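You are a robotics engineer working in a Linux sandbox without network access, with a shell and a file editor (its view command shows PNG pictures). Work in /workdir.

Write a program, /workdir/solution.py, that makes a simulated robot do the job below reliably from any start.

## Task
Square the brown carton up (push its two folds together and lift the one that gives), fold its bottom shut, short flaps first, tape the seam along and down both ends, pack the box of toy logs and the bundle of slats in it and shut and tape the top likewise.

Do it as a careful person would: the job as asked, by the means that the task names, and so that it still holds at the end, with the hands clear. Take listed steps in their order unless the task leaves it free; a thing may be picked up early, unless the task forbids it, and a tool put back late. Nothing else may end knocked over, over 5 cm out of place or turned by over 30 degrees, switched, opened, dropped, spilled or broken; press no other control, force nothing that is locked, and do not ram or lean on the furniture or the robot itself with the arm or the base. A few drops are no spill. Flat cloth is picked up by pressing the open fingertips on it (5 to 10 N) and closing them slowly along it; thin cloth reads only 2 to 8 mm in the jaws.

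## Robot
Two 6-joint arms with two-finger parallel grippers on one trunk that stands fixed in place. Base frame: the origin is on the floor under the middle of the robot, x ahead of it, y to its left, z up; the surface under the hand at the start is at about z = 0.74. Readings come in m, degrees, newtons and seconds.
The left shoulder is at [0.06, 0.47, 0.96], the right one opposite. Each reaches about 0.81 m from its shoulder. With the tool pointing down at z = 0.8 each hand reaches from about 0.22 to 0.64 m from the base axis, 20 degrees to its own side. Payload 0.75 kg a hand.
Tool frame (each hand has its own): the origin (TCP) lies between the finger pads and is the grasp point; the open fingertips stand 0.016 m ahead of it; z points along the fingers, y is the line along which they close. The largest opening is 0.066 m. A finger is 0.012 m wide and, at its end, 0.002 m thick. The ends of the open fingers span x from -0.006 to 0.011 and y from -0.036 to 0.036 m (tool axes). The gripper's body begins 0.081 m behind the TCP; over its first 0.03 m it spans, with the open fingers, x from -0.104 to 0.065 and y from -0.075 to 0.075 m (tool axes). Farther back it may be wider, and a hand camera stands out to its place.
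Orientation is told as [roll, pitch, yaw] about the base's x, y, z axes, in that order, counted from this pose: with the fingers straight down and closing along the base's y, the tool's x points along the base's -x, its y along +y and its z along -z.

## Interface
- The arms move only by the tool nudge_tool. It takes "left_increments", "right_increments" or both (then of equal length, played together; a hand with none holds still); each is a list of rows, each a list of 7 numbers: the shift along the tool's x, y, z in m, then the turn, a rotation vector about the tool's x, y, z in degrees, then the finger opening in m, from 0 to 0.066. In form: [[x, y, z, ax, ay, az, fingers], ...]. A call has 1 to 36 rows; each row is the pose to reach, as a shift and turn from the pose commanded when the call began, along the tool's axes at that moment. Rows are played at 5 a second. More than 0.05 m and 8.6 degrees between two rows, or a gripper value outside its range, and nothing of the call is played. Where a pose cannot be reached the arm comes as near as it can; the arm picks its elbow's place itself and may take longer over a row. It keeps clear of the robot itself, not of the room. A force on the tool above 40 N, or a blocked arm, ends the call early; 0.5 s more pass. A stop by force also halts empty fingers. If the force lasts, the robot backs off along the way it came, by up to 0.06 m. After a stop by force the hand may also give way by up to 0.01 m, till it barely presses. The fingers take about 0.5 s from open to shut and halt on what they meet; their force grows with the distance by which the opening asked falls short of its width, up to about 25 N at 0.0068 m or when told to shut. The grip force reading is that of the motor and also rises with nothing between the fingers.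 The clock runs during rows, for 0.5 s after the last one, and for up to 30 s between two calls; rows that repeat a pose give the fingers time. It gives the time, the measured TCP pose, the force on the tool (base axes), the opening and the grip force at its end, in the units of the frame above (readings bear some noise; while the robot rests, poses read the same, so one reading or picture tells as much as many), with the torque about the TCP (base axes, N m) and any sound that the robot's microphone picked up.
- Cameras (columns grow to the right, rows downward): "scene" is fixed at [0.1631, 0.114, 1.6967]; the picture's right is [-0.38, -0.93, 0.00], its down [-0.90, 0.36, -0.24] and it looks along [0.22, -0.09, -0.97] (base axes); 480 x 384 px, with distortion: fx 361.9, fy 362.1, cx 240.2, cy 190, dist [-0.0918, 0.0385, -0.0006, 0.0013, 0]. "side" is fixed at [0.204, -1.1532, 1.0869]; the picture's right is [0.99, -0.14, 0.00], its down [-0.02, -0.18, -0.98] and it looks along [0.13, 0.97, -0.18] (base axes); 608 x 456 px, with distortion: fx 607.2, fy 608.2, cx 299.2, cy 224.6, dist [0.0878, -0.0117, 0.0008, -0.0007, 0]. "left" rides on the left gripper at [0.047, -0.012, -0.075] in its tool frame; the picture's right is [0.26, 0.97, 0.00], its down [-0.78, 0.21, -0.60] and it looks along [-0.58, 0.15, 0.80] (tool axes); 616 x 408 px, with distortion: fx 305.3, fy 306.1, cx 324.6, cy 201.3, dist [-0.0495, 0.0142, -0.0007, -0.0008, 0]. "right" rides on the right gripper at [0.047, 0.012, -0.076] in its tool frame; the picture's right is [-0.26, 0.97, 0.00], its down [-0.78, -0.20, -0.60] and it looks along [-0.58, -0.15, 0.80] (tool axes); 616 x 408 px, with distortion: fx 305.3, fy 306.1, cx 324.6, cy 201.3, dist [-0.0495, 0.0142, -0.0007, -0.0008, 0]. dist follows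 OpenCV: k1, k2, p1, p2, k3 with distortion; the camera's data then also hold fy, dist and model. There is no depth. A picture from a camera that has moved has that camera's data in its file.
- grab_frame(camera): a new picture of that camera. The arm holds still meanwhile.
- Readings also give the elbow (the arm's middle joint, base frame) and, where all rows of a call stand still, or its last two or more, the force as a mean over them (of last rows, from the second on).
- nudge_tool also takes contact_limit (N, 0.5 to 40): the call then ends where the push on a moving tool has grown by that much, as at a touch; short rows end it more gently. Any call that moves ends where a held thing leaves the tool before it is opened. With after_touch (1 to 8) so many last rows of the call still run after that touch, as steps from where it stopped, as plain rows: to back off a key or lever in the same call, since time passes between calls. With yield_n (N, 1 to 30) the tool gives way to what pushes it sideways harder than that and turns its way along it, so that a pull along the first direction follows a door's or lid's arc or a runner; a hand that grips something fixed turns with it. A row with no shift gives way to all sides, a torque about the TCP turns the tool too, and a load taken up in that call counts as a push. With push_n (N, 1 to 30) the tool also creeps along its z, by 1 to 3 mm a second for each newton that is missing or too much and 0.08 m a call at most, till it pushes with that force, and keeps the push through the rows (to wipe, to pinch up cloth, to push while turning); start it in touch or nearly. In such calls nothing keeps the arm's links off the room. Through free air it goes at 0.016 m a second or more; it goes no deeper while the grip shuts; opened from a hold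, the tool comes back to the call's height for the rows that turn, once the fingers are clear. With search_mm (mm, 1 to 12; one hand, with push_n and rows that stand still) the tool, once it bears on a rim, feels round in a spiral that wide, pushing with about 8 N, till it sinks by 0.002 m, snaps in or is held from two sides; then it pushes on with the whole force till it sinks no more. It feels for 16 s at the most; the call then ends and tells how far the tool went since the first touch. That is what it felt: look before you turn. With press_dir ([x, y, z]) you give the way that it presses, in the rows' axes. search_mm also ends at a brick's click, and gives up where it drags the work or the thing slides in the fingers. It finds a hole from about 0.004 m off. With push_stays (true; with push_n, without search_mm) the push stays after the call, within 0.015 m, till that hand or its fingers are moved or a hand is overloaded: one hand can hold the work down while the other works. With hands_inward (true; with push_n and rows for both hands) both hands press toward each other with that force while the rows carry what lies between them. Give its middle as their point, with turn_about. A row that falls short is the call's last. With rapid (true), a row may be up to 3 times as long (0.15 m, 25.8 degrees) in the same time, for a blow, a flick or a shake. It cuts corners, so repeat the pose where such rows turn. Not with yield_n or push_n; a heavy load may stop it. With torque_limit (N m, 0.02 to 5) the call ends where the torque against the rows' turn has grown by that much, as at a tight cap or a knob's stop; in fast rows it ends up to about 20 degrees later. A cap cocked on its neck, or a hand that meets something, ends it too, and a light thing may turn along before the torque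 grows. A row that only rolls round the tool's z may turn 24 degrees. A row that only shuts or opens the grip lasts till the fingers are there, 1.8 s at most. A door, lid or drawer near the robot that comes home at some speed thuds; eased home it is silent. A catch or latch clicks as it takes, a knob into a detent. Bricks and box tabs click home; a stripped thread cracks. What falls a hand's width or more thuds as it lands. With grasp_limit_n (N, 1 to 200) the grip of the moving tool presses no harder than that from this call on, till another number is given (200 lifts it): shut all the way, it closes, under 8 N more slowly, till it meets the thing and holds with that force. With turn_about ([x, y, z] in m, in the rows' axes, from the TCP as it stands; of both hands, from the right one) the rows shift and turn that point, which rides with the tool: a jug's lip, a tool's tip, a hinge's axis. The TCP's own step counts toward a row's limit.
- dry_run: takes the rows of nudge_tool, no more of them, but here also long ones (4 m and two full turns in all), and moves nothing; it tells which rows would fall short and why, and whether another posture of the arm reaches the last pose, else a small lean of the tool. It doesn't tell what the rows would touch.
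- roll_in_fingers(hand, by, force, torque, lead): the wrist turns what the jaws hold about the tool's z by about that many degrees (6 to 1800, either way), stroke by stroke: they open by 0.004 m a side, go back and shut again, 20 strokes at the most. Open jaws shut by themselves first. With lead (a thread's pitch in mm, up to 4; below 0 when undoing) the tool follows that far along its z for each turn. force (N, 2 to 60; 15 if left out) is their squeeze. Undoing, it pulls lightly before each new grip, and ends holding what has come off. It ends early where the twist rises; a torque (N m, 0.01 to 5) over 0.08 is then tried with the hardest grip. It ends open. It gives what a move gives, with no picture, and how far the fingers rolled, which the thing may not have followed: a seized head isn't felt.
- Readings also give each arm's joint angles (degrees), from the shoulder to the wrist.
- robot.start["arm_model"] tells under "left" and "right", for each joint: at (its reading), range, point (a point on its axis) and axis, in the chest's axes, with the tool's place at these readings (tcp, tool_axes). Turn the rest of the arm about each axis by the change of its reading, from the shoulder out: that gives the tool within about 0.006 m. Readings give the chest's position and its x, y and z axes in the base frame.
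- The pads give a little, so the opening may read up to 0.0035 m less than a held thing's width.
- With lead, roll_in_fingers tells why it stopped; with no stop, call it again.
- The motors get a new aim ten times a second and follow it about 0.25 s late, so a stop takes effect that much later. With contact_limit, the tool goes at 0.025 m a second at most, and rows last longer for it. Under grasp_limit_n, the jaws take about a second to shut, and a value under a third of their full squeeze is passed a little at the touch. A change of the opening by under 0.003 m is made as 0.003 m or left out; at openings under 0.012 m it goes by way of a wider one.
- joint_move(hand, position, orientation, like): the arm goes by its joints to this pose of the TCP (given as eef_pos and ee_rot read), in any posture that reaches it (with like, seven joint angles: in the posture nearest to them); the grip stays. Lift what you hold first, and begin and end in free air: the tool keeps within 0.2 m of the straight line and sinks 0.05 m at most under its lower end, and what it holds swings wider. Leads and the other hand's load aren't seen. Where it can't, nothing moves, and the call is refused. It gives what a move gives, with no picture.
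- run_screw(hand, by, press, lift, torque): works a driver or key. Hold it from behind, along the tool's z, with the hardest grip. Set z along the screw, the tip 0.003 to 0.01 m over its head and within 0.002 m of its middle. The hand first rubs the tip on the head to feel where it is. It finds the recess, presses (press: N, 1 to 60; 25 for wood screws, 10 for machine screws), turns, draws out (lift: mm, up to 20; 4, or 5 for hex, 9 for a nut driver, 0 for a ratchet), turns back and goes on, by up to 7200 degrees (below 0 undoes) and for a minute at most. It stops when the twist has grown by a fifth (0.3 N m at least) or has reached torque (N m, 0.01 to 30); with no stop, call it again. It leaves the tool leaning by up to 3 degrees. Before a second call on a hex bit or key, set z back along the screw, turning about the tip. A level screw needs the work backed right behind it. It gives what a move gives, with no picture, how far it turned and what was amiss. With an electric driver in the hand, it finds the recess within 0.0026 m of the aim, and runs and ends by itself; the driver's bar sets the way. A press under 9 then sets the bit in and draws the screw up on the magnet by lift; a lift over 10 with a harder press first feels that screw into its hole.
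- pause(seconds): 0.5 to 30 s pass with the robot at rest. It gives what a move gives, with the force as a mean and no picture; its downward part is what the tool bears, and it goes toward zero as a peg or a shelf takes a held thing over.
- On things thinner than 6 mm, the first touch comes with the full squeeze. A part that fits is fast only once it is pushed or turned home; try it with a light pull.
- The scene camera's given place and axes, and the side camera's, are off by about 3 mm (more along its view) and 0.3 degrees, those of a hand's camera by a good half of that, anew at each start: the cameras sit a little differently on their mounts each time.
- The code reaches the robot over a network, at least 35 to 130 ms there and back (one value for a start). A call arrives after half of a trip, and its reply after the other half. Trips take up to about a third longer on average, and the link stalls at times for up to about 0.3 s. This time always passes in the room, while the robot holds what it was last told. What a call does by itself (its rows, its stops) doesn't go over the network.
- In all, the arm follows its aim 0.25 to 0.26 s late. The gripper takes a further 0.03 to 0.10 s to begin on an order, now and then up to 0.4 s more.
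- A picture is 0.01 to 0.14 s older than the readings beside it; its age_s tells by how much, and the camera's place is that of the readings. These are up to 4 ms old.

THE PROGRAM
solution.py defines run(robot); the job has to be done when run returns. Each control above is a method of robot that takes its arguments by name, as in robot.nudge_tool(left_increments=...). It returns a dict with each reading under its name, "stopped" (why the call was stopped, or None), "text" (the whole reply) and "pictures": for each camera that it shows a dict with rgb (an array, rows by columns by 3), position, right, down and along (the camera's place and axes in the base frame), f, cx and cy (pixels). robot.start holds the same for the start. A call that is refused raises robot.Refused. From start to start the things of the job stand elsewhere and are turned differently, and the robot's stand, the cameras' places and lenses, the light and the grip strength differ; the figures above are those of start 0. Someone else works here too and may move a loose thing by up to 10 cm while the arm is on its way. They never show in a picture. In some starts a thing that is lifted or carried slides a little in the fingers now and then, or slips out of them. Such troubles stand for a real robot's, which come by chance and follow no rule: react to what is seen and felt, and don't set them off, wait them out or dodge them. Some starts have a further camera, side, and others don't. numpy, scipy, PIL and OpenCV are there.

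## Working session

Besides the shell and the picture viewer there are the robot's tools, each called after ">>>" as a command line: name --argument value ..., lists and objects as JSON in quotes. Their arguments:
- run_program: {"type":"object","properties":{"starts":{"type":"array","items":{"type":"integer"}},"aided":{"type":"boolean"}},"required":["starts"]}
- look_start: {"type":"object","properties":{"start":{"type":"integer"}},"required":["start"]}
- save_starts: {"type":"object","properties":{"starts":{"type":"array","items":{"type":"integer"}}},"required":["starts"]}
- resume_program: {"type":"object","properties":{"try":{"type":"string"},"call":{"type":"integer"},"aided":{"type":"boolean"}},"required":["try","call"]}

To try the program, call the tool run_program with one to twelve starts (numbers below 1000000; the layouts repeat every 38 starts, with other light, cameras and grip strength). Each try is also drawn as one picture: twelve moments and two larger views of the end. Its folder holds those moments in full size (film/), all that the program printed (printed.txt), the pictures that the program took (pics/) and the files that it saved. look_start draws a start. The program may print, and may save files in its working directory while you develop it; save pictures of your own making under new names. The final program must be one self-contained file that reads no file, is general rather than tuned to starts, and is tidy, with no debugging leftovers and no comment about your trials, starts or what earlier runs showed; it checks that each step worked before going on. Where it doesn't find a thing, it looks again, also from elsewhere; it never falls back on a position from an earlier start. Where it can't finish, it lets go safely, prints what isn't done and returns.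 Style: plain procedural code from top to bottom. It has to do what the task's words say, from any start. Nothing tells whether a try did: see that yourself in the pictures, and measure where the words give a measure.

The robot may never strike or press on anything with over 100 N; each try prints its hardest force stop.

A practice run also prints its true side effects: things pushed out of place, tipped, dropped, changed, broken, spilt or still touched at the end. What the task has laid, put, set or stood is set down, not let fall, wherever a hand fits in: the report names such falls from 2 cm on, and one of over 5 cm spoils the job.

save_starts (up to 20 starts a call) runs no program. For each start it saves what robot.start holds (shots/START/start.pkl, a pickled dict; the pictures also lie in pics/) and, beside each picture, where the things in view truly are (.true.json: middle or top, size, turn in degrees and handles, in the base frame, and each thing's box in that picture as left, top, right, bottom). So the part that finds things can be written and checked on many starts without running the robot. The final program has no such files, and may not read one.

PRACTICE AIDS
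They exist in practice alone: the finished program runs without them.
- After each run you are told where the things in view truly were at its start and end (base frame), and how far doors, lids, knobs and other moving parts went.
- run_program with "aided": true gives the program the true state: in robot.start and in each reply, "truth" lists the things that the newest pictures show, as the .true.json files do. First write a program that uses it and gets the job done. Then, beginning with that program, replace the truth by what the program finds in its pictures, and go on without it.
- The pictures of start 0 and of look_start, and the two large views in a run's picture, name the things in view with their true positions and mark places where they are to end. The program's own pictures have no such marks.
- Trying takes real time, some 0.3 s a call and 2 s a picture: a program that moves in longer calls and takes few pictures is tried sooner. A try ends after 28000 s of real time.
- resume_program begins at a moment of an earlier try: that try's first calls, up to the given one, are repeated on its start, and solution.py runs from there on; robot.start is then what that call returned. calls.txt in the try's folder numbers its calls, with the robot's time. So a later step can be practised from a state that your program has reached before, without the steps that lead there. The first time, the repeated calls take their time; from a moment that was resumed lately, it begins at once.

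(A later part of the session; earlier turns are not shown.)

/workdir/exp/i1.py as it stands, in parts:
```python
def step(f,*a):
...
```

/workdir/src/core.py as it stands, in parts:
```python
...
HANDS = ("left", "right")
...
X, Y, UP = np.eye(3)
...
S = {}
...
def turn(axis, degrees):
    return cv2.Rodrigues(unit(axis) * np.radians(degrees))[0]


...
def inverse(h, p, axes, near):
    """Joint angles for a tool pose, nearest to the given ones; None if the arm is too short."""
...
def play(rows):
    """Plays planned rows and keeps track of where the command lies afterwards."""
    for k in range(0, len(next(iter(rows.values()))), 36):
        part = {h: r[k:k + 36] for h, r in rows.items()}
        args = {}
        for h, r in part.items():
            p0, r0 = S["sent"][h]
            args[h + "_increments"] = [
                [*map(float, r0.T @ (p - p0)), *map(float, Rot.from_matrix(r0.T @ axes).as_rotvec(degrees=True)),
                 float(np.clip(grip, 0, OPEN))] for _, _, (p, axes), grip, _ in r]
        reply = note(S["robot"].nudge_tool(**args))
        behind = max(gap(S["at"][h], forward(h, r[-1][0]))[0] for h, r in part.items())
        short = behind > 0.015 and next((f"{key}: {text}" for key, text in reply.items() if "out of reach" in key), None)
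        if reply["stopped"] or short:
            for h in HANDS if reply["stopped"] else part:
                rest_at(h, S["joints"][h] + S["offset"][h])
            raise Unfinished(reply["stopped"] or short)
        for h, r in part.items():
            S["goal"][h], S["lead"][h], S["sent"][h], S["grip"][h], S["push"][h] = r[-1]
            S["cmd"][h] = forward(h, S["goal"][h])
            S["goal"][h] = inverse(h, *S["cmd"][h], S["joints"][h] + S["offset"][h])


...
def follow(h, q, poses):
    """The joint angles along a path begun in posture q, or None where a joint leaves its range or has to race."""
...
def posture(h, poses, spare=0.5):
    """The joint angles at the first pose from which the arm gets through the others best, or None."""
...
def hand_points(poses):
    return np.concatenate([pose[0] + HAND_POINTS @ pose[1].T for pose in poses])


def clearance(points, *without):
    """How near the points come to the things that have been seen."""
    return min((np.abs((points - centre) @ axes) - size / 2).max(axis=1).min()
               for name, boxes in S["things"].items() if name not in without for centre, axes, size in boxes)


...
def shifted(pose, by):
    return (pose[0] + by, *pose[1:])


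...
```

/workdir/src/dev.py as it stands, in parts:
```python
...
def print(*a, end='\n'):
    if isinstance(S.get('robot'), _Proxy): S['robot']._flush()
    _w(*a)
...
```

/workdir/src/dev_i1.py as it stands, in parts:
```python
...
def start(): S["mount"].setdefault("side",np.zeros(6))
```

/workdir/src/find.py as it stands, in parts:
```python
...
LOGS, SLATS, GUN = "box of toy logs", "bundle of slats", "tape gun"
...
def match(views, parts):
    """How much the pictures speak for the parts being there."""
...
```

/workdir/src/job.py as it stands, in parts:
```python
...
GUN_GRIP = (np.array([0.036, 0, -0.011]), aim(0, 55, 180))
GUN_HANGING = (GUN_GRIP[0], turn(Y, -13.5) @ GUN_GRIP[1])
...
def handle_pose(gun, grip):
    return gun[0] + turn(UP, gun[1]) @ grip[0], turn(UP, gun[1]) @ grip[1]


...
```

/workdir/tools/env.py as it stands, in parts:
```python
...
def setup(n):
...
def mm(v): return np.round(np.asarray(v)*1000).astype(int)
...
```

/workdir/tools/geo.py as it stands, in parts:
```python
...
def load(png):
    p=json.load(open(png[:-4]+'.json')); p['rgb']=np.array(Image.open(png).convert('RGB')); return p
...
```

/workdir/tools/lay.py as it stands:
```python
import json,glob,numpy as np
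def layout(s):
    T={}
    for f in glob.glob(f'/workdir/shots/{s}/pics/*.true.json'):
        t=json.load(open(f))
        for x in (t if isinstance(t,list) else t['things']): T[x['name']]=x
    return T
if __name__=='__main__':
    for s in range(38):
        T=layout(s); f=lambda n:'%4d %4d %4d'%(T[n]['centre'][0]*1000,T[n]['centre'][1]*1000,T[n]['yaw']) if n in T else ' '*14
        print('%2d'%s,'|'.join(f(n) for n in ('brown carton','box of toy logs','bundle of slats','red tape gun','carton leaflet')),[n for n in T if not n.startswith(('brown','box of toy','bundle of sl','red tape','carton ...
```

View /workdir/runs/099_start20/film.png

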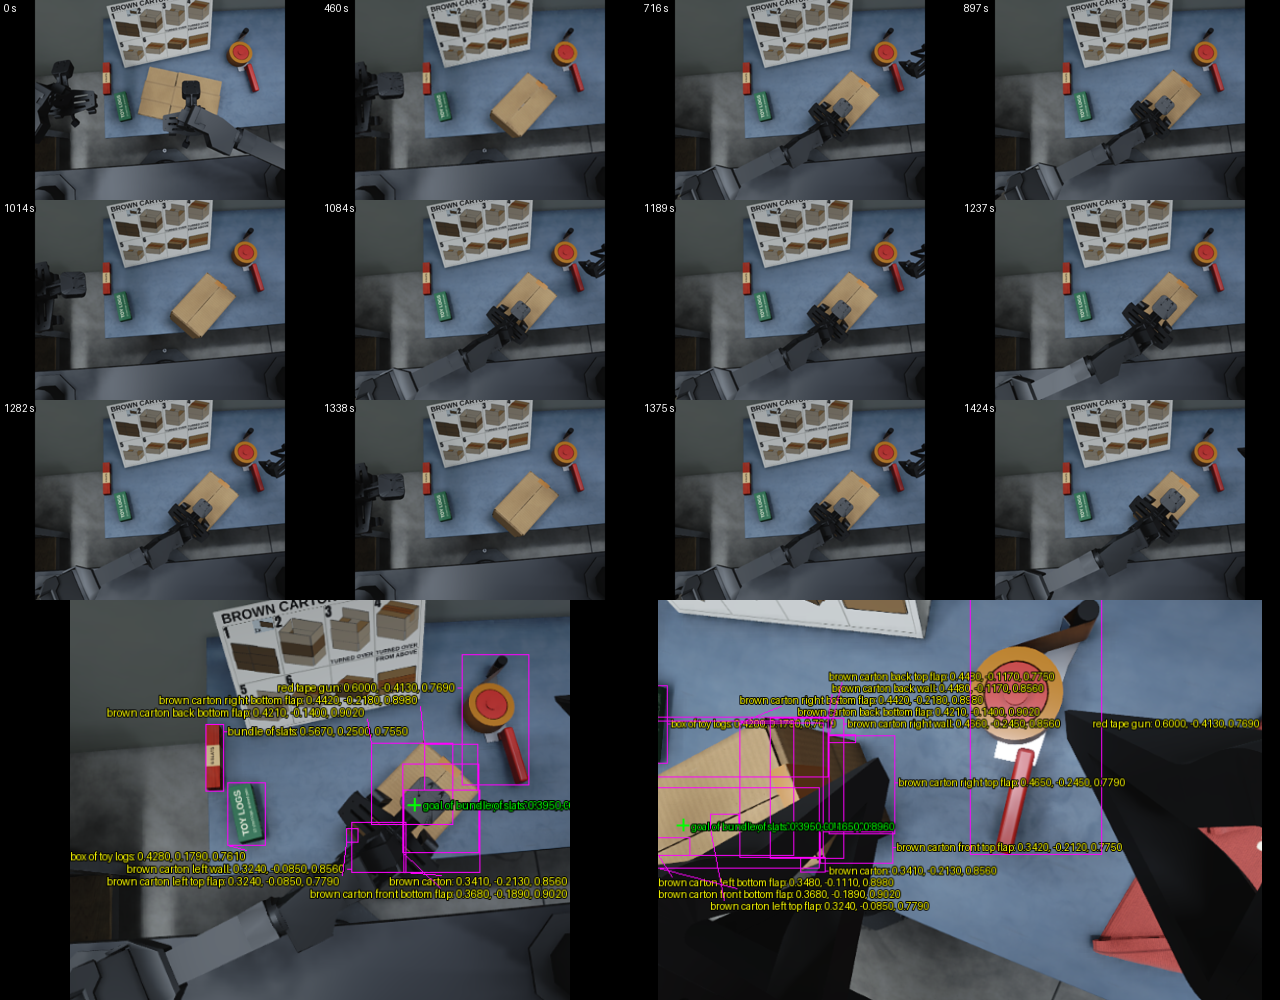

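```bash
cd /workdir && grep -E "^cal" runs/099_start20/log.txt; grep -E "^#149" runs/099_start20/log.txt; grep -n "" runs/099_start20/log.txt | sed -n 240,275p | cut -c1-330; python3 - <<'E'
import pickle,numpy as np
np.set_printoptions(precision=1,suppress=True,linewidth=200)
L=pickle.load(open('/workdir/runs/099_start20/log.pkl','rb'))
for e in L:
    if e['n'] in (148,149,150,151,186,216,217,218,219,220,221,222): print(e['n'],e['name'],e['reply'].get('right_joint angles'),e['S']['goal']['right'],e['S']['offset']['right'])
print([ (j['range']) for j in pickle.load(open('/workdir/shots/20/start.pkl','rb'))['arm_model']['right']['joints']] if 0 else '')
E
grep -l "out of reach" runs/09[5-9]*/log.txt; grep -h "out of reach" runs/09[5-9]*/log.txt | cut -c1-330 | head -30
```

```text
cal 0.17 36 work [ 386 -156  740] [-0.  -0.5  0.2  3.3 -2.2  2.2] [-0.9 -0.1 -0.5 -0.5  4.   5.2]
#149 t270 | r [522 -417 762] e[-14  0  4] a5.1 F[-8 -1 7] w65.9 right hand out of reach, approached as far as the arm can: row 14 (row 14: the arm can't take that pose from this posture; short by 0.015 m and 1.0 degrees)
240:  SHUT 0.99 210 True
241:-- take_gun
242:#211 t377 | r [462 -390 1146] e[2 0 -4] a0.7 F[6 0 2] w65.9
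243:#212 t380 | r [479 -470 1164] e[0 0 -1] a0.1 F[10 0 6] w65.9
244:#213 t387 | r [478 -472 1164] e[0 -2 -1] a0.2 F[0 0 -3] w65.9
245:#214 t388 | r [478 -472 1164] e[0 -2 -1] a0.2 F[6 -1 3] w65.9
246:#215 t391 | r [532 -434 939] e[-2 -1 1] a0.4 F[2 0 4] w65.9
247:  FIND gun pics 216-217 [90/0/1 78/6/0] -> [ 499 -447] y6 err[-10  -6] -0.6
248:#218 t392 | r [528 -428 937] e[-2 1 -1] a0.3 F[10 -1 -3] w65.9
249:#219 t396 | r [529 -440 764] e[0 1 0] a0.1 F[-2 0 6] w65.5 stopped in row 14 (right hand): the force on the tool passed its limit at 40 N (the readings are from after the stop); the commanded pose is now the measured one
250:Trouble with the tape gun: stopped in row 14 (right hand): the force on the tool passed its limit at 40 N (the readings are from after the stop); the commanded pose is now the measured one
251:#220 t400 | r [528 -429 932] e[-2 0 -6] a0.8 F[0 1 -6] w65.9
252:#221 t401 | r [529 -428 934] e[-1 1 -4] a0.5 F[2 0 -2] w65.9
253:#222 t401 | r [529 -428 934] e[-1 1 -4] a0.5 F[2 0 -2] w65.9
254:#223 t402 | r [529 -428 934] e[-1 1 -4] a0.4 F[2 0 -2] w65.9
255:  FIND gun pics 224-225 [89/0/1 78/6/0] -> [ 500 -447] y6 err[-9 -6] -0.5
256:#226 t404 | r [531 -429 936] e[0 0 -2] a0.3 F[-7 0 -3] w65.9
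257:#227 t408 | r [530 -439 764] e[0 0 0] a0.1 F[-4 0 6] w65.5 stopped in row 14 (right hand): the force on the tool passed its limit at 40 N (the readings are from after the stop); the commanded pose is now the measured one
258:Trouble with the tape gun: stopped in row 14 (right hand): the force on the tool passed its limit at 40 N (the readings are from after the stop); the commanded pose is now the measured one
259:#228 t411 | r [528 -427 932] e[-2 1 -6] a1.2 F[-1 2 -7] w65.9
260:#229 t412 | r [529 -427 933] e[-1 1 -5] a0.7 F[1 1 -2] w65.9
261:#230 t413 | r [530 -427 934] e[-1 1 -4] a0.7 F[1 1 -2] w65.9
262:#231 t414 | r [530 -427 934] e[-1 1 -4] a0.6 F[3 0 -1] w65.9
263:  FIND gun pics 232-233 [89/0/1 78/6/0] -> [ 500 -447] y6 err[-9 -6] -0.6
264:#234 t415 | r [530 -427 934] e[-1 1 -4] a0.6 F[4 -1 -1] w65.9
265:#235 t419 | r [530 -439 764] e[0 0 0] a0.0 F[-2 0 5] w65.5 stopped in row 14 (right hand): the force on the tool passed its limit at 40 N (the readings are from after the stop); the commanded pose is now the measured one
266:Trouble with the tape gun: stopped in row 14 (right hand): the force on the tool passed its limit at 40 N (the readings are from after the stop); the commanded pose is now the measured one
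267:#236 t423 | r [530 -428 932] e[-1 0 -6] a0.9 F[-2 0 -5] w65.9
268:#237 t424 | r [531 -427 933] e[0 1 -5] a0.6 F[4 0 -1] w65.9
269:#238 t424 | r [531 -427 933] e[0 1 -5] a0.5 F[4 0 -2] w65.9
270:#239 t425 | r [531 -427 933] e[0 1 -5] a0.4 F[6 0 0] w65.9
271:  FIND gun pics 240-241 [89/0/1 79/6/0] -> [ 500 -447] y6 err[-9 -6] -0.6
272:#242 t427 | r [531 -428 933] e[0 0 -5] a0.4 F[8 1 0] w65.9
273:#243 t430 | r [530 -439 764] e[0 0 0] a0.1 F[-5 -1 6] w65.5 stopped in row 14 (right hand): the force on the tool passed its limit at 40 N (the readings are from after the stop); the commanded pose is now the measured one
274:Trouble with the tape gun: stopped in row 14 (right hand): the force on the tool passed its limit at 40 N (the readings are from after the stop); the commanded pose is now the measured one
275:#244 t434 | r [530 -427 933] e[-1 1 -5] a0.9 F[-1 0 -6] w65.9
148 nudge_tool [1.9, 9.5, 0.0, 109.2, 31.4, 30.0, 123.3] [  1.    9.8 108.8  30.6  33.9 128.9] [-0.9 -0.1 -0.5 -0.5  4.   5.2]
149 nudge_tool [6.1, 30.7, 0.0, 117.4, 48.3, 0.0, 122.7] [  5.   32.8 116.7 143.5   5.4  31.8] [-0.9 -0.1 -0.5 -0.5  4.   5.2]
150 nudge_tool [6.1, 30.7, 0.0, 117.3, 48.6, 0.1, 122.2] [  5.   32.8 116.7 143.5   5.4  31.8] [-0.9 -0.1 -0.5 -0.5  4.   5.2]
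151 nudge_tool [2.4, 3.1, 0.0, 95.4, 19.5, 47.9, 138.4] [  1.    3.6  96.9  21.6  50.3 140.8] [-0.9 -0.1 -0.5 -0.5  4.   5.2]
186 nudge_tool [10.0, 31.9, 0.0, 129.1, -161.8, 25.8, -14.0] [   9.2   34.3  128.1 -164.7   31.3   -6.1] [-0.9 -0.1 -0.5 -0.5  4.   5.2]
216 grab_frame None [ -2.7   9.9 108.7  31.2  34.3 127.5] [-0.9 -0.1 -0.5 -0.5  4.   5.2]
217 grab_frame None [ -2.7   9.9 108.7  31.2  34.3 127.5] [-0.9 -0.1 -0.5 -0.5  4.   5.2]
218 nudge_tool [-1.6, 9.5, 0.0, 110.1, 33.3, 31.3, 119.3] [ -2.5   9.6 109.1  32.7  35.3 124.4] [-0.9 -0.1 -0.5 -0.5  4.   5.2]
219 nudge_tool [2.0, 31.0, 0.0, 117.1, 78.8, 2.0, 89.2] [  1.1  30.9 116.6  78.3   6.   94.4] [-0.9 -0.1 -0.5 -0.5  4.   5.2]
220 nudge_tool [-1.6, 10.1, 0.0, 110.1, 33.0, 31.0, 119.5] [ -2.5   9.6 109.1  32.7  35.3 124.4] [-0.9 -0.1 -0.5 -0.5  4.   5.2]
221 joint_move [-1.6, 10.1, 0.0, 110.0, 33.4, 31.1, 119.0] [ -2.5   9.6 109.1  32.7  35.3 124.4] [-0.9 -0.1 -0.5 -0.5  4.   5.2]
222 nudge_tool [-1.6, 10.1, 0.0, 109.9, 33.5, 31.1, 118.9] [ -2.5   9.6 109.1  32.7  35.3 124.4] [-0.9 -0.1 -0.5 -0.5  4.   5.2]

runs/099_start20/log.txt
runs/099_start4/log.txt
#149 t270 | r [522 -417 762] e[-14  0  4] a5.1 F[-8 -1 7] w65.9 right hand out of reach, approached as far as the arm can: row 14 (row 14: the arm can't take that pose from this posture; short by 0.015 m and 1.0 degrees)
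#271 t526 | l [263 -47 812] e[3 -4 0] a0.2 F[4 -9 -6] w0.0 | r [466 -253 815] e[1 1 1] a0.4 F[-12 -3  3] w66.0 left hand out of reach, approached as far as the arm can: row 6 (row 6: the arm would meet the robot's body; short by 0.005 m and 0.0 degrees)
```

```bash
cd /workdir && grep -h -o "[a-z]* hand out of reach.*" runs/*/log.txt | cut -c1-260 | awk '{k=$0; gsub(/[0-9.]+/,"N",k); if(!s[k]++) print}' | head -20; grep -c "out of reach" runs/0[6-9]*/log.txt | grep -v ":0"; cat tools/env.py
```

```text
left hand out of reach, approached as far as the arm can: row 4 (row 4: the arm can't take that pose from this posture; short by 0.027 m and 4.0 degrees)
right hand out of reach, approached as far as the arm can: row 3 (row 3: the arm can't take that pose from this posture; short by 0.011 m and 6.0 degrees)
right hand out of reach, approached as far as the arm can: row 12 (row 12: the arm would meet the robot's body; short by 0.005 m and 10.0 degrees)
right hand out of reach, approached as far as the arm can: row 3 (row 3: the arm would meet the robot's body; short by 0.014 m and 8.0 degrees) the right wrist leant on something, up to 11 N
left hand out of reach, approached as far as the arm can: row 2 (row 2: the arm is stretched; short by 0.011 m and 1.0 degrees)
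left hand out of reach, approached as far as the arm can: row 6 (row 6: the arm would meet the robot's body; short by 0.004 m and 0.0 degrees)
runs/067_start4/log.txt:3
runs/089_start4/log.txt:1
runs/089_start9/log.txt:30
runs/099_start20/log.txt:1
runs/099_start4/log.txt:1
import sys,pickle,os,numpy as np
sys.path.insert(0,'/workdir/tools')
from lay import layout
np.set_printoptions(precision=3,suppress=True,linewidth=200)
G=globals()
exec(''.join(open('/workdir/'+f).read() for f in open('/workdir/src/parts').read().split()))
class R0: start=pickle.load(open('/workdir/shots/2/start.pkl','rb'))
def setup(n):
    begin(R0); T={**layout(2),'red tape gun':layout(8)['red tape gun'],**layout(n)}
    if os.path.exists('/workdir/tools/extra.pkl'): T.update(pickle.load(open('/workdir/tools/extra.pkl','rb')).get(n,{}))
    t=T['carton leaflet']; ax=turn(UP,t['yaw']+90)@LEAFLET_AXES
    S['things']['leaflet']=[(np.array(t['centre'])+ax[:,2]*-0.02,ax,np.array([.44,.33,.1]))]
    for name in SIZES: note_thing(name,(np.array(T[name]['centre']),T[name]['yaw']))
    note_thing(GUN,(np.array(T['red tape gun']['handles'][0]),T['red tape gun']['yaw']))
    S['work']=(np.array([0.362,-0.138,TABLE]),134); S['gun']=GUN_HANGING; S['misses']=0; S['packing']=PACKING_PLACES[0]
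    t=T['brown carton']; return T,(np.array([*t['centre'][:2],0.74]),t['yaw']%180)
def mm(v): return np.round(np.asarray(v)*1000).astype(int)
def near(points):
    d={n:min((np.abs((points-c)@a)-s/2).max(1).min() for c,a,s in B) for n,B in S['things'].items()}; k=min(d,key=d.get); return '%s%d'%(k[-5:],d[k]*1000)
def room(h,path):
    q=posture(h,path,-1)
    if q is None: return 'X'
    w=follow(h,q,path); m=np.minimum(w-JOINT_LOW,JOINT_HIGH-w).min(0); P=[forward(h,x) for x in w]; pts=hand_points(P)
    return 'q%d:%d v%d span%d deck%d'%(m.argmin()+1,m.min(),np.abs(np.diff(w,axis=0)).max(),606-1000*max(np.linalg.norm(p-HAND*R[:,2]-shoulder(h)) for p,R in P),np.maximum(pts[:,0]-0.175,pts[:,2]-0.83).min()*1000)
```

```bash
cd /workdir && cat > tools/sing.py <<'E'
import sys,glob,pickle,re,collections
import numpy as np
exec(''.join(open(f).read() for f in open('src/parts').read().split()))
res=collections.defaultdict(list)
for d in sorted(glob.glob('runs/*')):
    if int(d[5:8]) not in map(int,sys.argv[1:]): continue
    L=pickle.load(open(d+'/log.pkl','rb')); step={}; cur=''
    for l in open(d+'/log.txt'):
        if l.startswith(('==','--')): cur=l.split()[1]
        m=re.match(r'#(\d+) ',l)
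        if m: step[int(m[1])]=cur
    best={}
    for a,b in zip(L,L[1:]):
        if b['name']!='nudge_tool' or 'S' not in a: continue
        S.update(a['S']); S['offset']={h:np.zeros(6) for h in HANDS}
        for h in HANDS:
            rows=b['kw'].get(h+'_increments')
            if not rows: continue
            p0,r0=a['S']['sent'][h]; q=a['S']['joints'][h].astype(float); prev=None
            for r in rows:
                q2=inverse(h,p0+r0@r[:3],r0@Rot.from_rotvec(r[3:6],degrees=True).as_matrix(),q)
                if q2 is None: break
                m=0 if prev is not None and prev*q2[4]<0 else abs(q2[4]); prev=q2[4]; q=q2
                k=(step.get(b['n']),h)
                if m<best.get(k,(99,))[0]: best[k]=(m,b['n'])
    for k,(m,n) in best.items(): res[k].append((round(m),d[5:].replace('_start','/')+'#%d'%n))
for k,v in res.items():
    v.sort()
    if v[0][0]<12: print(k,' '.join('%d(%s)'%x for x in v[:4]),[x[0] for x in v[4:]])
E
python3 tools/sing.py 97 99
```

```text
('carry', 'left') 7(097/1#247) 8(099/7#167) 10(099/0#255) 10(099/17#305) [11, 11, 11, 12, 12, 12, 12, 12, 12, 13, 13, 14, 14, 15, 17, 18, 18, 21]
('take_gun', 'right') 0(097/1#283) 0(099/16#372) 0(099/20#149) 3(097/32#94) [7, 8, 9, 9, 10, 11, 11, 11, 11, 12, 12, 13, 14, 16, 17, 32]
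('tape_seam', 'right') 0(097/1#286) 0(099/16#375) 24(097/12#548) 24(097/3#305) [25, 26, 26, 27, 27, 27, 27, 28, 29, 29, 31, 31, 37, 38, 49]
('pack', 'left') 7(097/12#457) 13(099/17#266) 14(097/3#208) 14(099/5#244) [14, 15, 20, 20, 23, 24, 24, 27, 30, 35, 36, 36]
```

```bash
cd /workdir && python3 - <<'E'
import pickle,glob,re
for d in ('runs/067_start4','runs/089_start4','runs/089_start9','runs/099_start20','runs/099_start4'):
    L=pickle.load(open(d+'/log.pkl','rb')); k=0
    for i,e in enumerate(L):
        t=[(a,b) for a,b in e['reply'].items() if 'out of reach' in a]
        if t and k<3:
            k+=1; print(d,e['n'],[len(v) for v in e['kw'].values()],'dt %.1f'%(e['reply']['time_s']-[x for x in L[:i] if 'time_s' in x['reply']][-1]['reply']['time_s']),t)
E
grep -n -B3 -A8 "^#271" runs/099_start4/log.txt | cut -c1-170; grep -n -B8 -A8 "^#283" runs/097_start1/log.txt | cut -c1-170
```

```text
runs/067_start4 254 [6, 6] dt 1.8 [('left hand out of reach, approached as far as the arm can', "row 6 (row 6: the arm would meet the robot's body; short by 0.004 m and 0.0 degrees)")]
runs/089_start4 236 [6, 6] dt 1.8 [('left hand out of reach, approached as far as the arm can', "row 6 (row 6: the arm would meet the robot's body; short by 0.003 m and 0.0 degrees)")]
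runs/089_start9 179 [14] dt 2.8 [('right hand out of reach, approached as far as the arm can', "row 11 (row 11: the arm would meet the robot's body; short by 0.011 m and 1.0 degrees)")]
runs/089_start9 188 [14] dt 2.8 [('right hand out of reach, approached as far as the arm can', "row 11 (row 11: the arm would meet the robot's body; short by 0.012 m and 2.0 degrees)")]
runs/089_start9 197 [14] dt 2.8 [('right hand out of reach, approached as far as the arm can', "row 11 (row 11: the arm would meet the robot's body; short by 0.011 m and 2.0 degrees)")]
runs/099_start20 149 [14] dt 3.5 [('right hand out of reach, approached as far as the arm can', "row 14 (row 14: the arm can't take that pose from this posture; short by 0.015 m and 1.0 degrees)")]
runs/099_start4 271 [6, 6] dt 1.7 [('left hand out of reach, approached as far as the arm can', "row 6 (row 6: the arm would meet the robot's body; short by 0.005 m and 0.0 degrees)")]
314-#268 t519 | l [302 40 813] e[0 0 1] a0.2 F[-4 5 5] w0.0 | r [423 -227 815] e[-1 1 1] a0.2 F[-1 -1 3] w66.0
315-#269 t521 | l [313 15 813] e[0 0 1] a0.3 F[-9 17 6] w0.0 | r [414 -206 813] e[1 -2 -1] a0.9 F[12 -5 -5] w66.0
316-#270 t524 | l [278 -64 813] e[-2 -1 1] a0.4 F[-8 13 5] w0.0 | r [448 -235 814] e[2 -1 -1] a1.1 F[-5 -6 2] w66.0
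317:#271 t526 | l [263 -47 812] e[3 -4 0] a0.2 F[4 -9 -6] w0.0 | r [466 -253 815] e[1 1 1] a0.4 F[-12 -3  3] w66.0 left hand out of reach, approached as far as the arm ca
318-#272 t528 | l [261 -48 1007] e[1 -4 -1] a0.5 F[-1 1 -5] w0.0 | r [466 -253 1009] e[0 0 0] a0.3 F[1 1 -5] w66.0
319-== close_side 92
320-#273 t532 | l [361 269 1175] e[1 -1 -5] a0.8 F[-4 2 -7] w0.0
321-#274 t533 | l [361 269 1176] e[1 -1 -4] a0.7 F[1 -1 -2] w65.8
322-#275 t535 | r [460 -390 1149] e[0 0 -1] a0.3 F[1 0 -4] w66.0
323-  FIND carton92 pics 276-278 [83/1/0 85/1/3 83/1/4] 1.5s -> [ 358 -148] y137 w88 f[-16 -17  -1] err[0 0] -0.2 || bt=-17 ft=-18 | C[ 358 -149  787] y137 logs[ 372 -161
324-  SHUT 1.09 278 True
325--- is_taped
312--- take_gun
313-#275 t557 | r [460 -391 1152] e[0 -1 2] a0.3 F[1 1 -4] w65.9
314-#276 t559 | r [478 -469 1166] e[0 1 0] a0.4 F[8 2 5] w65.9
315-#277 t564 | r [478 -472 1164] e[0 -2 -1] a0.5 F[1 -1 -2] w65.9
316-#278 t568 | r [449 -501 945] e[3 -1 7] a1.4 F[0 -2 3] w65.9
317-#279 t568 | r [449 -501 945] e[3 0 7] a1.3 F[0 -1 2] w65.9
318-  FIND gun pics 280-281 [73/5/0 80/5/0] -> [ 410 -485] y4 err[-7 -7] -0.6
319-#282 t570 | r [444 -495 940] e[0 0 2] a0.5 F[6 0 0] w65.9
320:#283 t573 | r [447 -484 759] e[1 -1 1] a0.4 F[-4 1 4] w65.9
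321-#284 t575 | r [448 -484 759] e[2 -1 1] a0.4 F[-6 1 4] w21.6
322-#285 t580 | r [444 -494 1039] e[0 1 1] a0.6 F[1  0 -10] w21.6
323--- tape_seam
324-#286 t586 | r [480 -471 1165] e[1 -1 0] a0.3 F[-8 0 -9] w21.6
325-#287 t589 | r [480 -472 1164] e[1 -2 -1] a0.9 F[-3 0 -4] w21.6
326-#288 t591 | r [565 -337 1056] e[-1 0 -2] a0.8 F[-11 -1 -7] w21.6
327-  GRIP pic 290 [ 39   1 -13] [-0.   1.1 -0.3] true: pry -1.3 piv 0.6 roller err [-4  6 10] bt=90 ft=90 lt=90 rt=90 lw=92 | C[ 356 -134  787] y136 gun[ 553 -331  996  
328-#291 t595 | r [593 -361 871] e[-1 0 -2] a0.7 F[-11  2 -2] w21.6
```

```bash
cd /workdir/tools && cat > r13.py <<'E'
from env import *
def paths(gun,grip,twist,tilt,lead,mid=0.04):
    g=(grip[0],turn(Y,tilt)@grip[1])
    hold=handle_pose((gun[0],gun[1]+twist),g)
    return [shifted(handle_pose((gun[0],gun[1]+twist+lead),g),UP*0.18),shifted(hold,UP*mid),hold]
def bend(path):
    q=posture('right',path,4)
    if q is None or clearance(hand_points(path),GUN)<=0: return -99
    w=follow('right',q,path)[:,4]-S['offset']['right'][4]
    return (w*np.sign(w[0])).min()
for n in range(38):
    T,_=setup(n); gun=S['places'][GUN]; o='%2d %s %4.0f'%(n,mm(gun[0][:2]),gun[1])
    for off in (-4,4):
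        S['offset']['right'][4]=off
        for grip,tilts in ((GUN_GRIP,(0,-7,7)),(GUN_HANGING,(0,))):
            r={(tw,ti,le):bend(paths(gun,grip,tw,ti,le)) for ti in tilts for tw in (0,-4,4,-8,8,-12,12) for le in (-20,20)}
            first=next((v for v in r.values() if v>-99),-99)
            b0=max((k for k in r if k[1]==0),key=lambda k:min(r[k],9)-abs(k[0])/4); b=max(r,key=lambda k:min(r[k],9)-abs(k[0])/4-abs(k[1])/4)
            o+=' | %3.0f %3.0f%s'%(first,r[b0],b0[::2])+(' %3.0f%s'%(r[b],b) if b!=b0 else '')
    print(o)
E
python3 r13.py
```

```text
 0 [ 374 -418]   -5 |  18  18(0, -20) |  33  33(0, -20) |  10  10(0, -20) |  25  25(0, -20)
 1 [ 416 -480]    5 | -21  12(0, 20) |  26  26(0, 20) | -13   8(8, 20)  11(0, -7, 20) |  18  18(0, 20)
 2 [ 362 -382]    0 |  19  19(0, -20) |  34  34(0, -20) |  11  11(0, -20) |  26  26(0, -20)
 3 [ 362 -432]    0 |  14  14(0, -20) |  28  28(0, -20) |   6   9(-4, -20) |  20  20(0, -20)
 4 [ 368 -424]   -1 |  15  15(0, -20) |  30  30(0, -20) |   7  10(-4, -20) |  22  22(0, -20)
 5 [ 353 -483]   11 |  18  18(0, 20) |  34  34(0, 20) |  10  10(0, 20) |  26  26(0, 20)
 6 [ 370 -414]   -1 |  16  16(0, -20) |  31  31(0, -20) |   8   8(0, -20) |  23  23(0, -20)
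 7 [ 413 -476]    3 |  13  13(4, 20) |  27  27(4, 20) |   5   9(12, 20)  12(4, -7, 20) |  19  19(4, 20)
 8 [ 362 -432]    0 |  14  14(0, -20) |  28  28(0, -20) |   6   9(-4, -20) |  20  20(0, -20)
 9 [ 340 -362]   -8 |  26  26(0, -20) |  42  42(0, -20) |  18  18(0, -20) |  34  34(0, -20)
10 [ 412 -432]    0 |  12  12(0, -20) |  28  28(-4, -20) |   4   8(-8, -20)  10(0, -7, -20) |  20  20(-4, -20)
11 [ 362 -432]    0 |  14  14(0, -20) |  28  28(0, -20) |   6   9(-4, -20) |  20  20(0, -20)
12 [ 362 -432]    0 |  14  14(0, -20) |  28  28(0, -20) |   6   9(-4, -20) |  20  20(0, -20)
13 [ 427 -437]   -2 |  12  12(0, -20) |  26  26(0, -20) |   4   8(-8, -20)  10(0, -7, -20) |  18  18(0, -20)
14 [ 362 -432]    0 |  14  14(0, -20) |  28  28(0, -20) |   6   9(-4, -20) |  20  20(0, -20)
15 [ 343 -406]   -7 |  22  22(0, -20) |  38  38(0, -20) |  14  14(0, -20) |  30  30(0, -20)
16 [ 368 -475]    2 |  14  14(4, 20) |  31  31(8, 20) |   6   8(8, 20) |  23  23(8, 20)
17 [ 375 -468]   10 |  15  15(0, 20) |  30  30(0, 20) |   7  10(4, 20) |  22  22(0, 20)
18 [ 332 -450]   -7 |  18  18(0, -20) |  33  33(0, -20) |  10  10(0, -20) |  25  25(0, -20)
19 [ 351 -456]   -2 |  15  15(-4, -20) |  30  30(-4, -20) |   7  10(-8, -20) |  22  22(-4, -20)
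20 [ 510 -418]    7 |   7   9(-8, -20) |  21  21(-8, -20) |  -1   5(12, 20)   9(12, -7, 20) |  13  13(-8, -20)
21 [ 362 -426]   -5 |  18  18(0, -20) |  33  33(0, -20) |  10  10(0, -20) |  25  25(0, -20)
22 [ 380 -471]    6 |  13  13(0, 20) |  30  30(4, 20) |   5  10(8, 20) |  22  22(4, 20)
23 [ 374 -415]    4 |  13  13(0, -20) |  30  30(-4, -20) |   5  10(-8, -20) |  22  22(-4, -20)
24 [ 362 -432]    0 |  14  14(0, -20) |  28  28(0, -20) |   6   9(-4, -20) |  20  20(0, -20)
25 [ 338 -454]   -3 |  17  17(-4, -20) |  32  32(-4, -20) |   9   9(-4, -20) |  24  24(-4, -20)
26 [ 362 -432]    0 |  14  14(0, -20) |  28  28(0, -20) |   6   9(-4, -20) |  20  20(0, -20)
27 [ 350 -481]   13 |  19  19(0, 20) |  35  35(0, 20) |  11  11(0, 20) |  27  27(0, 20)
28 [ 431 -479]    3 |  10  10(0, 20) |  26  26(4, 20) |   2   9(12, 20)  11(4, -7, 20) |  18  18(4, 20)
29 [ 355 -361]   -2 |  22  22(0, -20) |  38  38(0, -20) |  14  14(0, -20) |  30  30(0, -20)
30 [ 340 -374]    2 |  20  20(0, -20) |  36  36(0, -20) |  12  12(0, -20) |  28  28(0, -20)
31 [ 362 -432]    0 |  14  14(0, -20) |  28  28(0, -20) |   6   9(-4, -20) |  20  20(0, -20)
32 [ 470 -429]   -1 |   9   9(0, -20) |  23  23(0, -20) |   1   9(-12, -20)   8(0, -7, -20) |  15  15(0, -20)
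33 [ 348 -444]   -6 |  17  17(0, -20) |  32  32(0, -20) |   9   9(0, -20) |  24  24(0, -20)
34 [ 362 -432]    0 |  14  14(0, -20) |  28  28(0, -20) |   6   9(-4, -20) |  20  20(0, -20)
35 [ 362 -443]    1 |  15  15(-4, -20) |  29  29(-4, -20) |   7   9(-8, -20) |  21  21(-4, -20)
36 [ 362 -432]    0 |  14  14(0, -20) |  28  28(0, -20) |   6   9(-4, -20) |  20  20(0, -20)
37 [ 362 -432]    0 |  14  14(0, -20) |  28  28(0, -20) |   6   9(-4, -20) |  20  20(0, -20)
```

```bash
cd /workdir && for d in runs/097_* runs/099_*; do echo "${d:5} $(grep -m1 '^cal' $d/log.txt | sed 's/.*740\]//' | tr -s ' ') $(grep 'GRIP' $d/log.txt | sed 's/  GRIP pic [0-9]* //; s/true: //; s/roller err//; s/\] [a-z][a-z]=.*/]/; s/\] | C.*/]/; s/pry.*piv [-0-9.]*//' | tr -s ' ' | head -4 | tr '\n' ';')"; done | cut -c1-260; grep -n "" runs/099_start13/log.txt | sed -n '/-- take_gun/,$p' | head -24 | cut -c1-200
```

```text
097_start1  [ 1.8 -0.5 0.3 -0.8 -5.8 -2. ] [-2.3 -0.4 0.4 2.7 1.8 4. ] [ 37 3 -12] [0. 2.3 0.1] [-2 4 11];[ 36 1 -14] [0. 1.5 0.3] [-1 10 8];[ 39 1 -13] [-0. 1.1 -0.3] [-4 6 10];[ 38 1 -14] [-0. 1.7 -0.2] [-3 6 10];
097_start10  [-1.3 0.2 0. 3.2 -0. -0.8] [ 0.9 -0.2 0.1 -2.4 -1.9 2.4] 
097_start11  [-0.7 0. 0. 0.7 0.4 1.5] [ 0.1 0. 0.3 0.5 -1.7 -1.7] [ 31 2 -10] [0. 0.6 0.6] [ 4 1 -3];[ 31 1 -11] [0. 0.3 0.3] [-1 3 -5];[ 30 3 -10] [-0. -0.2 0.1] [ 4 -1 -5];[ 31 2 -11] [-0. -0.3 0.3] [ 1 2 -6];
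097_start12  [-0.2 -0.6 -0.1 2.4 -1.3 3. ] [-0. -0.1 -0.3 -1.7 0.8 3.1] [ 36 2 -13] [-0. 1.8 -0.2] [-4 5 5];[ 34 1 -12] [-0. 1.6 -0.5] [-4 8 6];[ 28 0 -10] [-0. 2.5 -0.4] [ 4 14 6];[ 34 2 -13] [-0. 2.6 -0.3] [-3 6 4];
097_start15  [ 0.8 -0.3 0.3 -3.6 1. -1.2] [ 2. 0. -0.5 -3.4 -0.8 1.3] [ 36 2 -16] [0. 2.8 0.2] [-2 -3 -1];[ 33 1 -14] [0. 4.2 0.1] [ 3 5 -4];[ 35 2 -15] [-0. 2.3 -0. ] [-2 -4 -2];[ 34 1 -12] [0. 4.2 0.3] [ 1 1 -2];
097_start18  [-0.1 -0. -0.1 0.9 -1.6 3.7] [ 1.2 -0.3 0.2 -3.7 -1.2 -1. ] [ 40 1 -14] [-0. 2.1 -0.4] [-5 6 4];[ 38 1 -12] [0. 1.2 0.1] [-3 6 -1];[ 41 2 -16] [-0. 2.5 -0.7] [-5 7 4];[ 38 1 -12] [0. 1.5 0.4] [-2 7 -3];
097_start2  [ 0.1 0.3 -0.1 -0. 0. 2.2] [ 1.3 0.2 0.3 -4.3 -0.2 -0.8] [32 2 -9] [-0. 0.7 -0.3] [3 4 4];[34 2 -7] [-0. 1.4 -0.5] [2 4 8];[ 41 1 -11] [-0. -0.8 1.1] [-6 1 4];[33 -1 -6] [0. 0.8 0.5] [2 2 7];
097_start3  [-0.3 0. -0.2 1. 1. 0.1] [-0.4 -0.3 0.2 1.2 1.2 -1.9] [ 32 2 -13] [-0. 1.9 -0.7] [ 4 -2 6];[ 32 1 -11] [-0. 2.5 -0.2] [4 0 7];[ 33 1 -14] [-0. 2.3 -0.6] [ 4 -2 6];[ 31 1 -13] [-0. 1.8 -0.5] [ 3 -1 4];
097_start32  [ 1.6 -0.2 -0.1 -3.4 -1.1 0.5] [ 0.1 -0.2 -0.2 -0.9 0.9 1. ] [ 34 1 -15] [-0. 2.3 -0.6] [-1 2 7];[ 33 1 -13] [-0. 3.2 -0.1] [1 6 3];
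097_start6  [ 0.5 0.4 -0.2 -0.5 -0.6 -1.9] [ 0.1 0.3 0.1 -0.8 -0. -2.7] [ 35 1 -12] [-0. 0.4 -0.5] [-1 4 5];[ 34 2 -13] [-0. 0.2 -0.4] [0 4 7];[ 32 0 -12] [-0. 2.3 -0.3] [2 7 4];[ 32 3 -12] [ 0. -0.2 -1. ] [2 4 5];
097_start8  [ 0. 0.5 -0.6 0.4 -0.6 0.9] [ 0.8 -0.1 0.2 -1.8 -1.8 -0.7] [ 36 3 -16] [0. 1.7 0.5] [-1 -1 5];[ 33 1 -14] [-0. 2.5 -0.2] [ 5 7 -3];[ 35 4 -17] [-0. 2.2 -0. ] [1 0 1];[ 36 0 -16] [ 0.2 24. 1.1] [1 1 5];
097_start9  [ 0.1 -0.2 0.1 0.4 -0.4 -0.7] [-1.1 -0.5 0.2 2.2 0.9 -0.3] 
099_start0  [-0.1 -0.4 0. 1.9 -2.1 -0.6] [-1.5 0. 0.1 2.4 1.2 -0.3] [33 0 -9] [-0. 0.4 -0.1] [4 4 3];[ 35 1 -11] [-0. 0. -0.6] [2 7 1];[33 0 -8] [-0. 0. -0.2] [3 4 3];[34 0 -9] [-0. 0. -0.2] [3 6 2];
099_start13  [ 0.1 -0. -0. 0.6 -1.2 -0. ] [-2. -0.1 -0.2 4.8 0.2 -1.9] [32 2 22] [0. 3.8 0.5] [ 2 2 -3];
099_start14  [ 0. -0.2 -0. 1.8 -1. -1.9] [ 0.1 0.2 -0.3 -2.2 1.5 0.5] [ 33 4 -12] [-0. 1.6 -0. ] [-1 1 10];[ 28 1 -11] [-0. 2.7 -0.1] [ 4 7 11];[ 33 3 -13] [-0. 0.9 -0.3] [0 2 9];[ 32 2 -13] [0. 1.8 0.2] [2 5 6];
099_start16  [ 0.3 -0.3 0.1 -0.3 -1.1 1.7] [-0.7 -0.2 0.2 1.4 -1. -0.2] [ 31 4 -13] [0. 0.6 0.3] [ 2 1 -1];[ 31 2 -12] [0. 1.6 0.3] [3 4 1];[ 30 3 -12] [0. 0.6 0.5] [1 1 3];[ 28 2 -13] [-0. 1. -0.1] [ 5 5 -3];
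099_start17  [-0.6 -0.1 0.2 2.1 -1.7 1.7] [-0.8 0.2 -0.2 1.1 -0.2 -2.6] [31 2 -9] [0. 0.6 0.2] [4 4 2];[ 35 0 -11] [ 0. -0.2 -0.3] [ 2 11 1];[ 33 1 -10] [-0. 0.3 -0.1] [3 5 0];[ 15 1 -10] [ 0. -2.3 -0.2] [3 5 2];
099_start19  [-0.6 0.1 -0.2 3.8 -0.4 2.7] [-1.2 -0. 0.3 1.1 1.9 -2.7] 
099_start20  [-0. -0.5 0.2 3.3 -2.2 2.2] [-0.9 -0.1 -0.5 -0.5 4. 5.2] [ 14 0 -15] [0. 1.3 1.3] [ 2 6 22];
099_start32  [ 1.4 -0.2 0.1 -3.4 -1.1 0.7] [ 0.2 0.1 -0.4 -0.9 0.8 0.8] 
099_start4  [-1.5 -0.1 -0. 4.8 -0.6 -1.1] [-1. 0.1 -0.2 1.4 0.1 1.9] [ 27 2 -10] [-0. 1.1 -0. ] [4 3 4];[20 3 -9] [-0. 0. -0.3] [4 5 2];[ 31 2 -12] [-0. 1.5 -0.6] [2 4 3];[ 32 2 -11] [0. 2.5 0.3] [ 2 6 -2];
099_start5  [ 0.3 -0.1 -0.1 -0.8 -0.4 1.3] [-0.2 -0.2 0.2 0.9 -1. 3.7] [ 30 3 -13] [-0. 1.6 -0.4] [2 3 3];[ 26 2 -12] [-0. 2.7 -0.3] [ 5 4 -1];[ 32 2 -12] [ 0. -0.5 -0.4] [1 1 0];[ 32 2 -13] [-0. 0.1 -0.1] [ 2 4 -2];
099_start7  [-0.1 -0.1 0. 0.7 -1.1 0.3] [ 0.7 -0.4 0.3 -2. -2. -1.6] [ 34 3 -16] [0. 2.6 0.3] [-2 0 4];[ 33 2 -14] [0. 2. 0.1] [-1 3 -1];[ 37 5 -16] [-0. 2.2 -0.4] [-2 2 6];[ 34 2 -16] [-0. 1.4 -0.1] [ 1 7 -1];
099_start9  [ 0.1 -0.2 0.1 0.5 -0.4 -0.7] [-1. -0.3 0.1 2.2 0.9 -0.3] 
137:-- take_gun
138:#132 t246 | r [460 -389 1151] e[0 1 1] a0.3 F[2 0 -4] w65.8
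139:#133 t248 | r [462 -451 937] e[-2 2 -1] a0.6 F[1 1 4] w65.8
140:  FIND gun pics 134-135 [80/3/0 79/4/0] -> [ 427 -437] y-1 err[0 0] 0.6
141:#136 t250 | r [457 -450 936] e[-3 1 -2] a0.3 F[8 1 -2] w65.8
142:#137 t253 | r [463 -438 758] e[0 0 0] a0.3 F[-5 0 4] w65.8
143:#138 t255 | r [464 -440 757] e[2 -2 -1] a0.4 F[-6 0 5] w21.7
144:#139 t260 | r [460 -450 1037] e[0 1 -1] a0.5 F[1  0 -10] w21.7
145:-- tape_seam
146:#140 t262 | r [477 -472 1160] e[-1 -2 -5] a0.6 F[-9 -1 -11] w21.7
147:#141 t266 | r [479 -471 1164] e[1 -1 -2] a0.3 F[-6 -1 -10] w21.7
148:#142 t268 | r [566 -349 1124] e[-1 0 -4] a0.4 F[-13  0 -10] w21.7
149:  GRIP pic 144 [32  2 22] [0.  3.8 0.5] true: pry -1.2 piv 2.0 roller err [ 2  2 -3] bt=1 ft=2 lw=92 | C[ 359 -149  856] y133 gun[ 573 -326 1061  147   84]
150:#145 t272 | r [578 -409 918] e[0 0 -3] a0.3 F[-12  4 -2] w21.7
151:>> -145 -38 -64 0 0 |  | read [-145   -1  -42]
152:#146 t274 | r [567 -397 921] e[0 1 -1] a0.5 F[13 -4 -8] w21.7
153:>> -128 -37 -64 0 0 |  | read [-128    0  -39]
154:#147 t275 | r [562 -392 922] e[0 0 0] a0.6 F[13 -5 -10] w21.7
155:>> -121 -37 -64 0 0 |  | read [-122    0  -39]
156:#148 t276 | r [560 -390 922] e[-1 1 0] a0.6 F[12 -3 -9] w22.0
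157:>> -118 -37 -64 0 0 |  | read [-118    0  -38]
158:#149 t276 | r [558 -389 923] e[0 0 1] a0.6 F[13 -4 -8] w22.0
159:>> -116 -37 -64 0 0 |  | read [-117    0  -38]
160:#150 t277 | r [558 -388 922] e[1 -1 1] a0.8 F[14 -4 -9] w22.0
```

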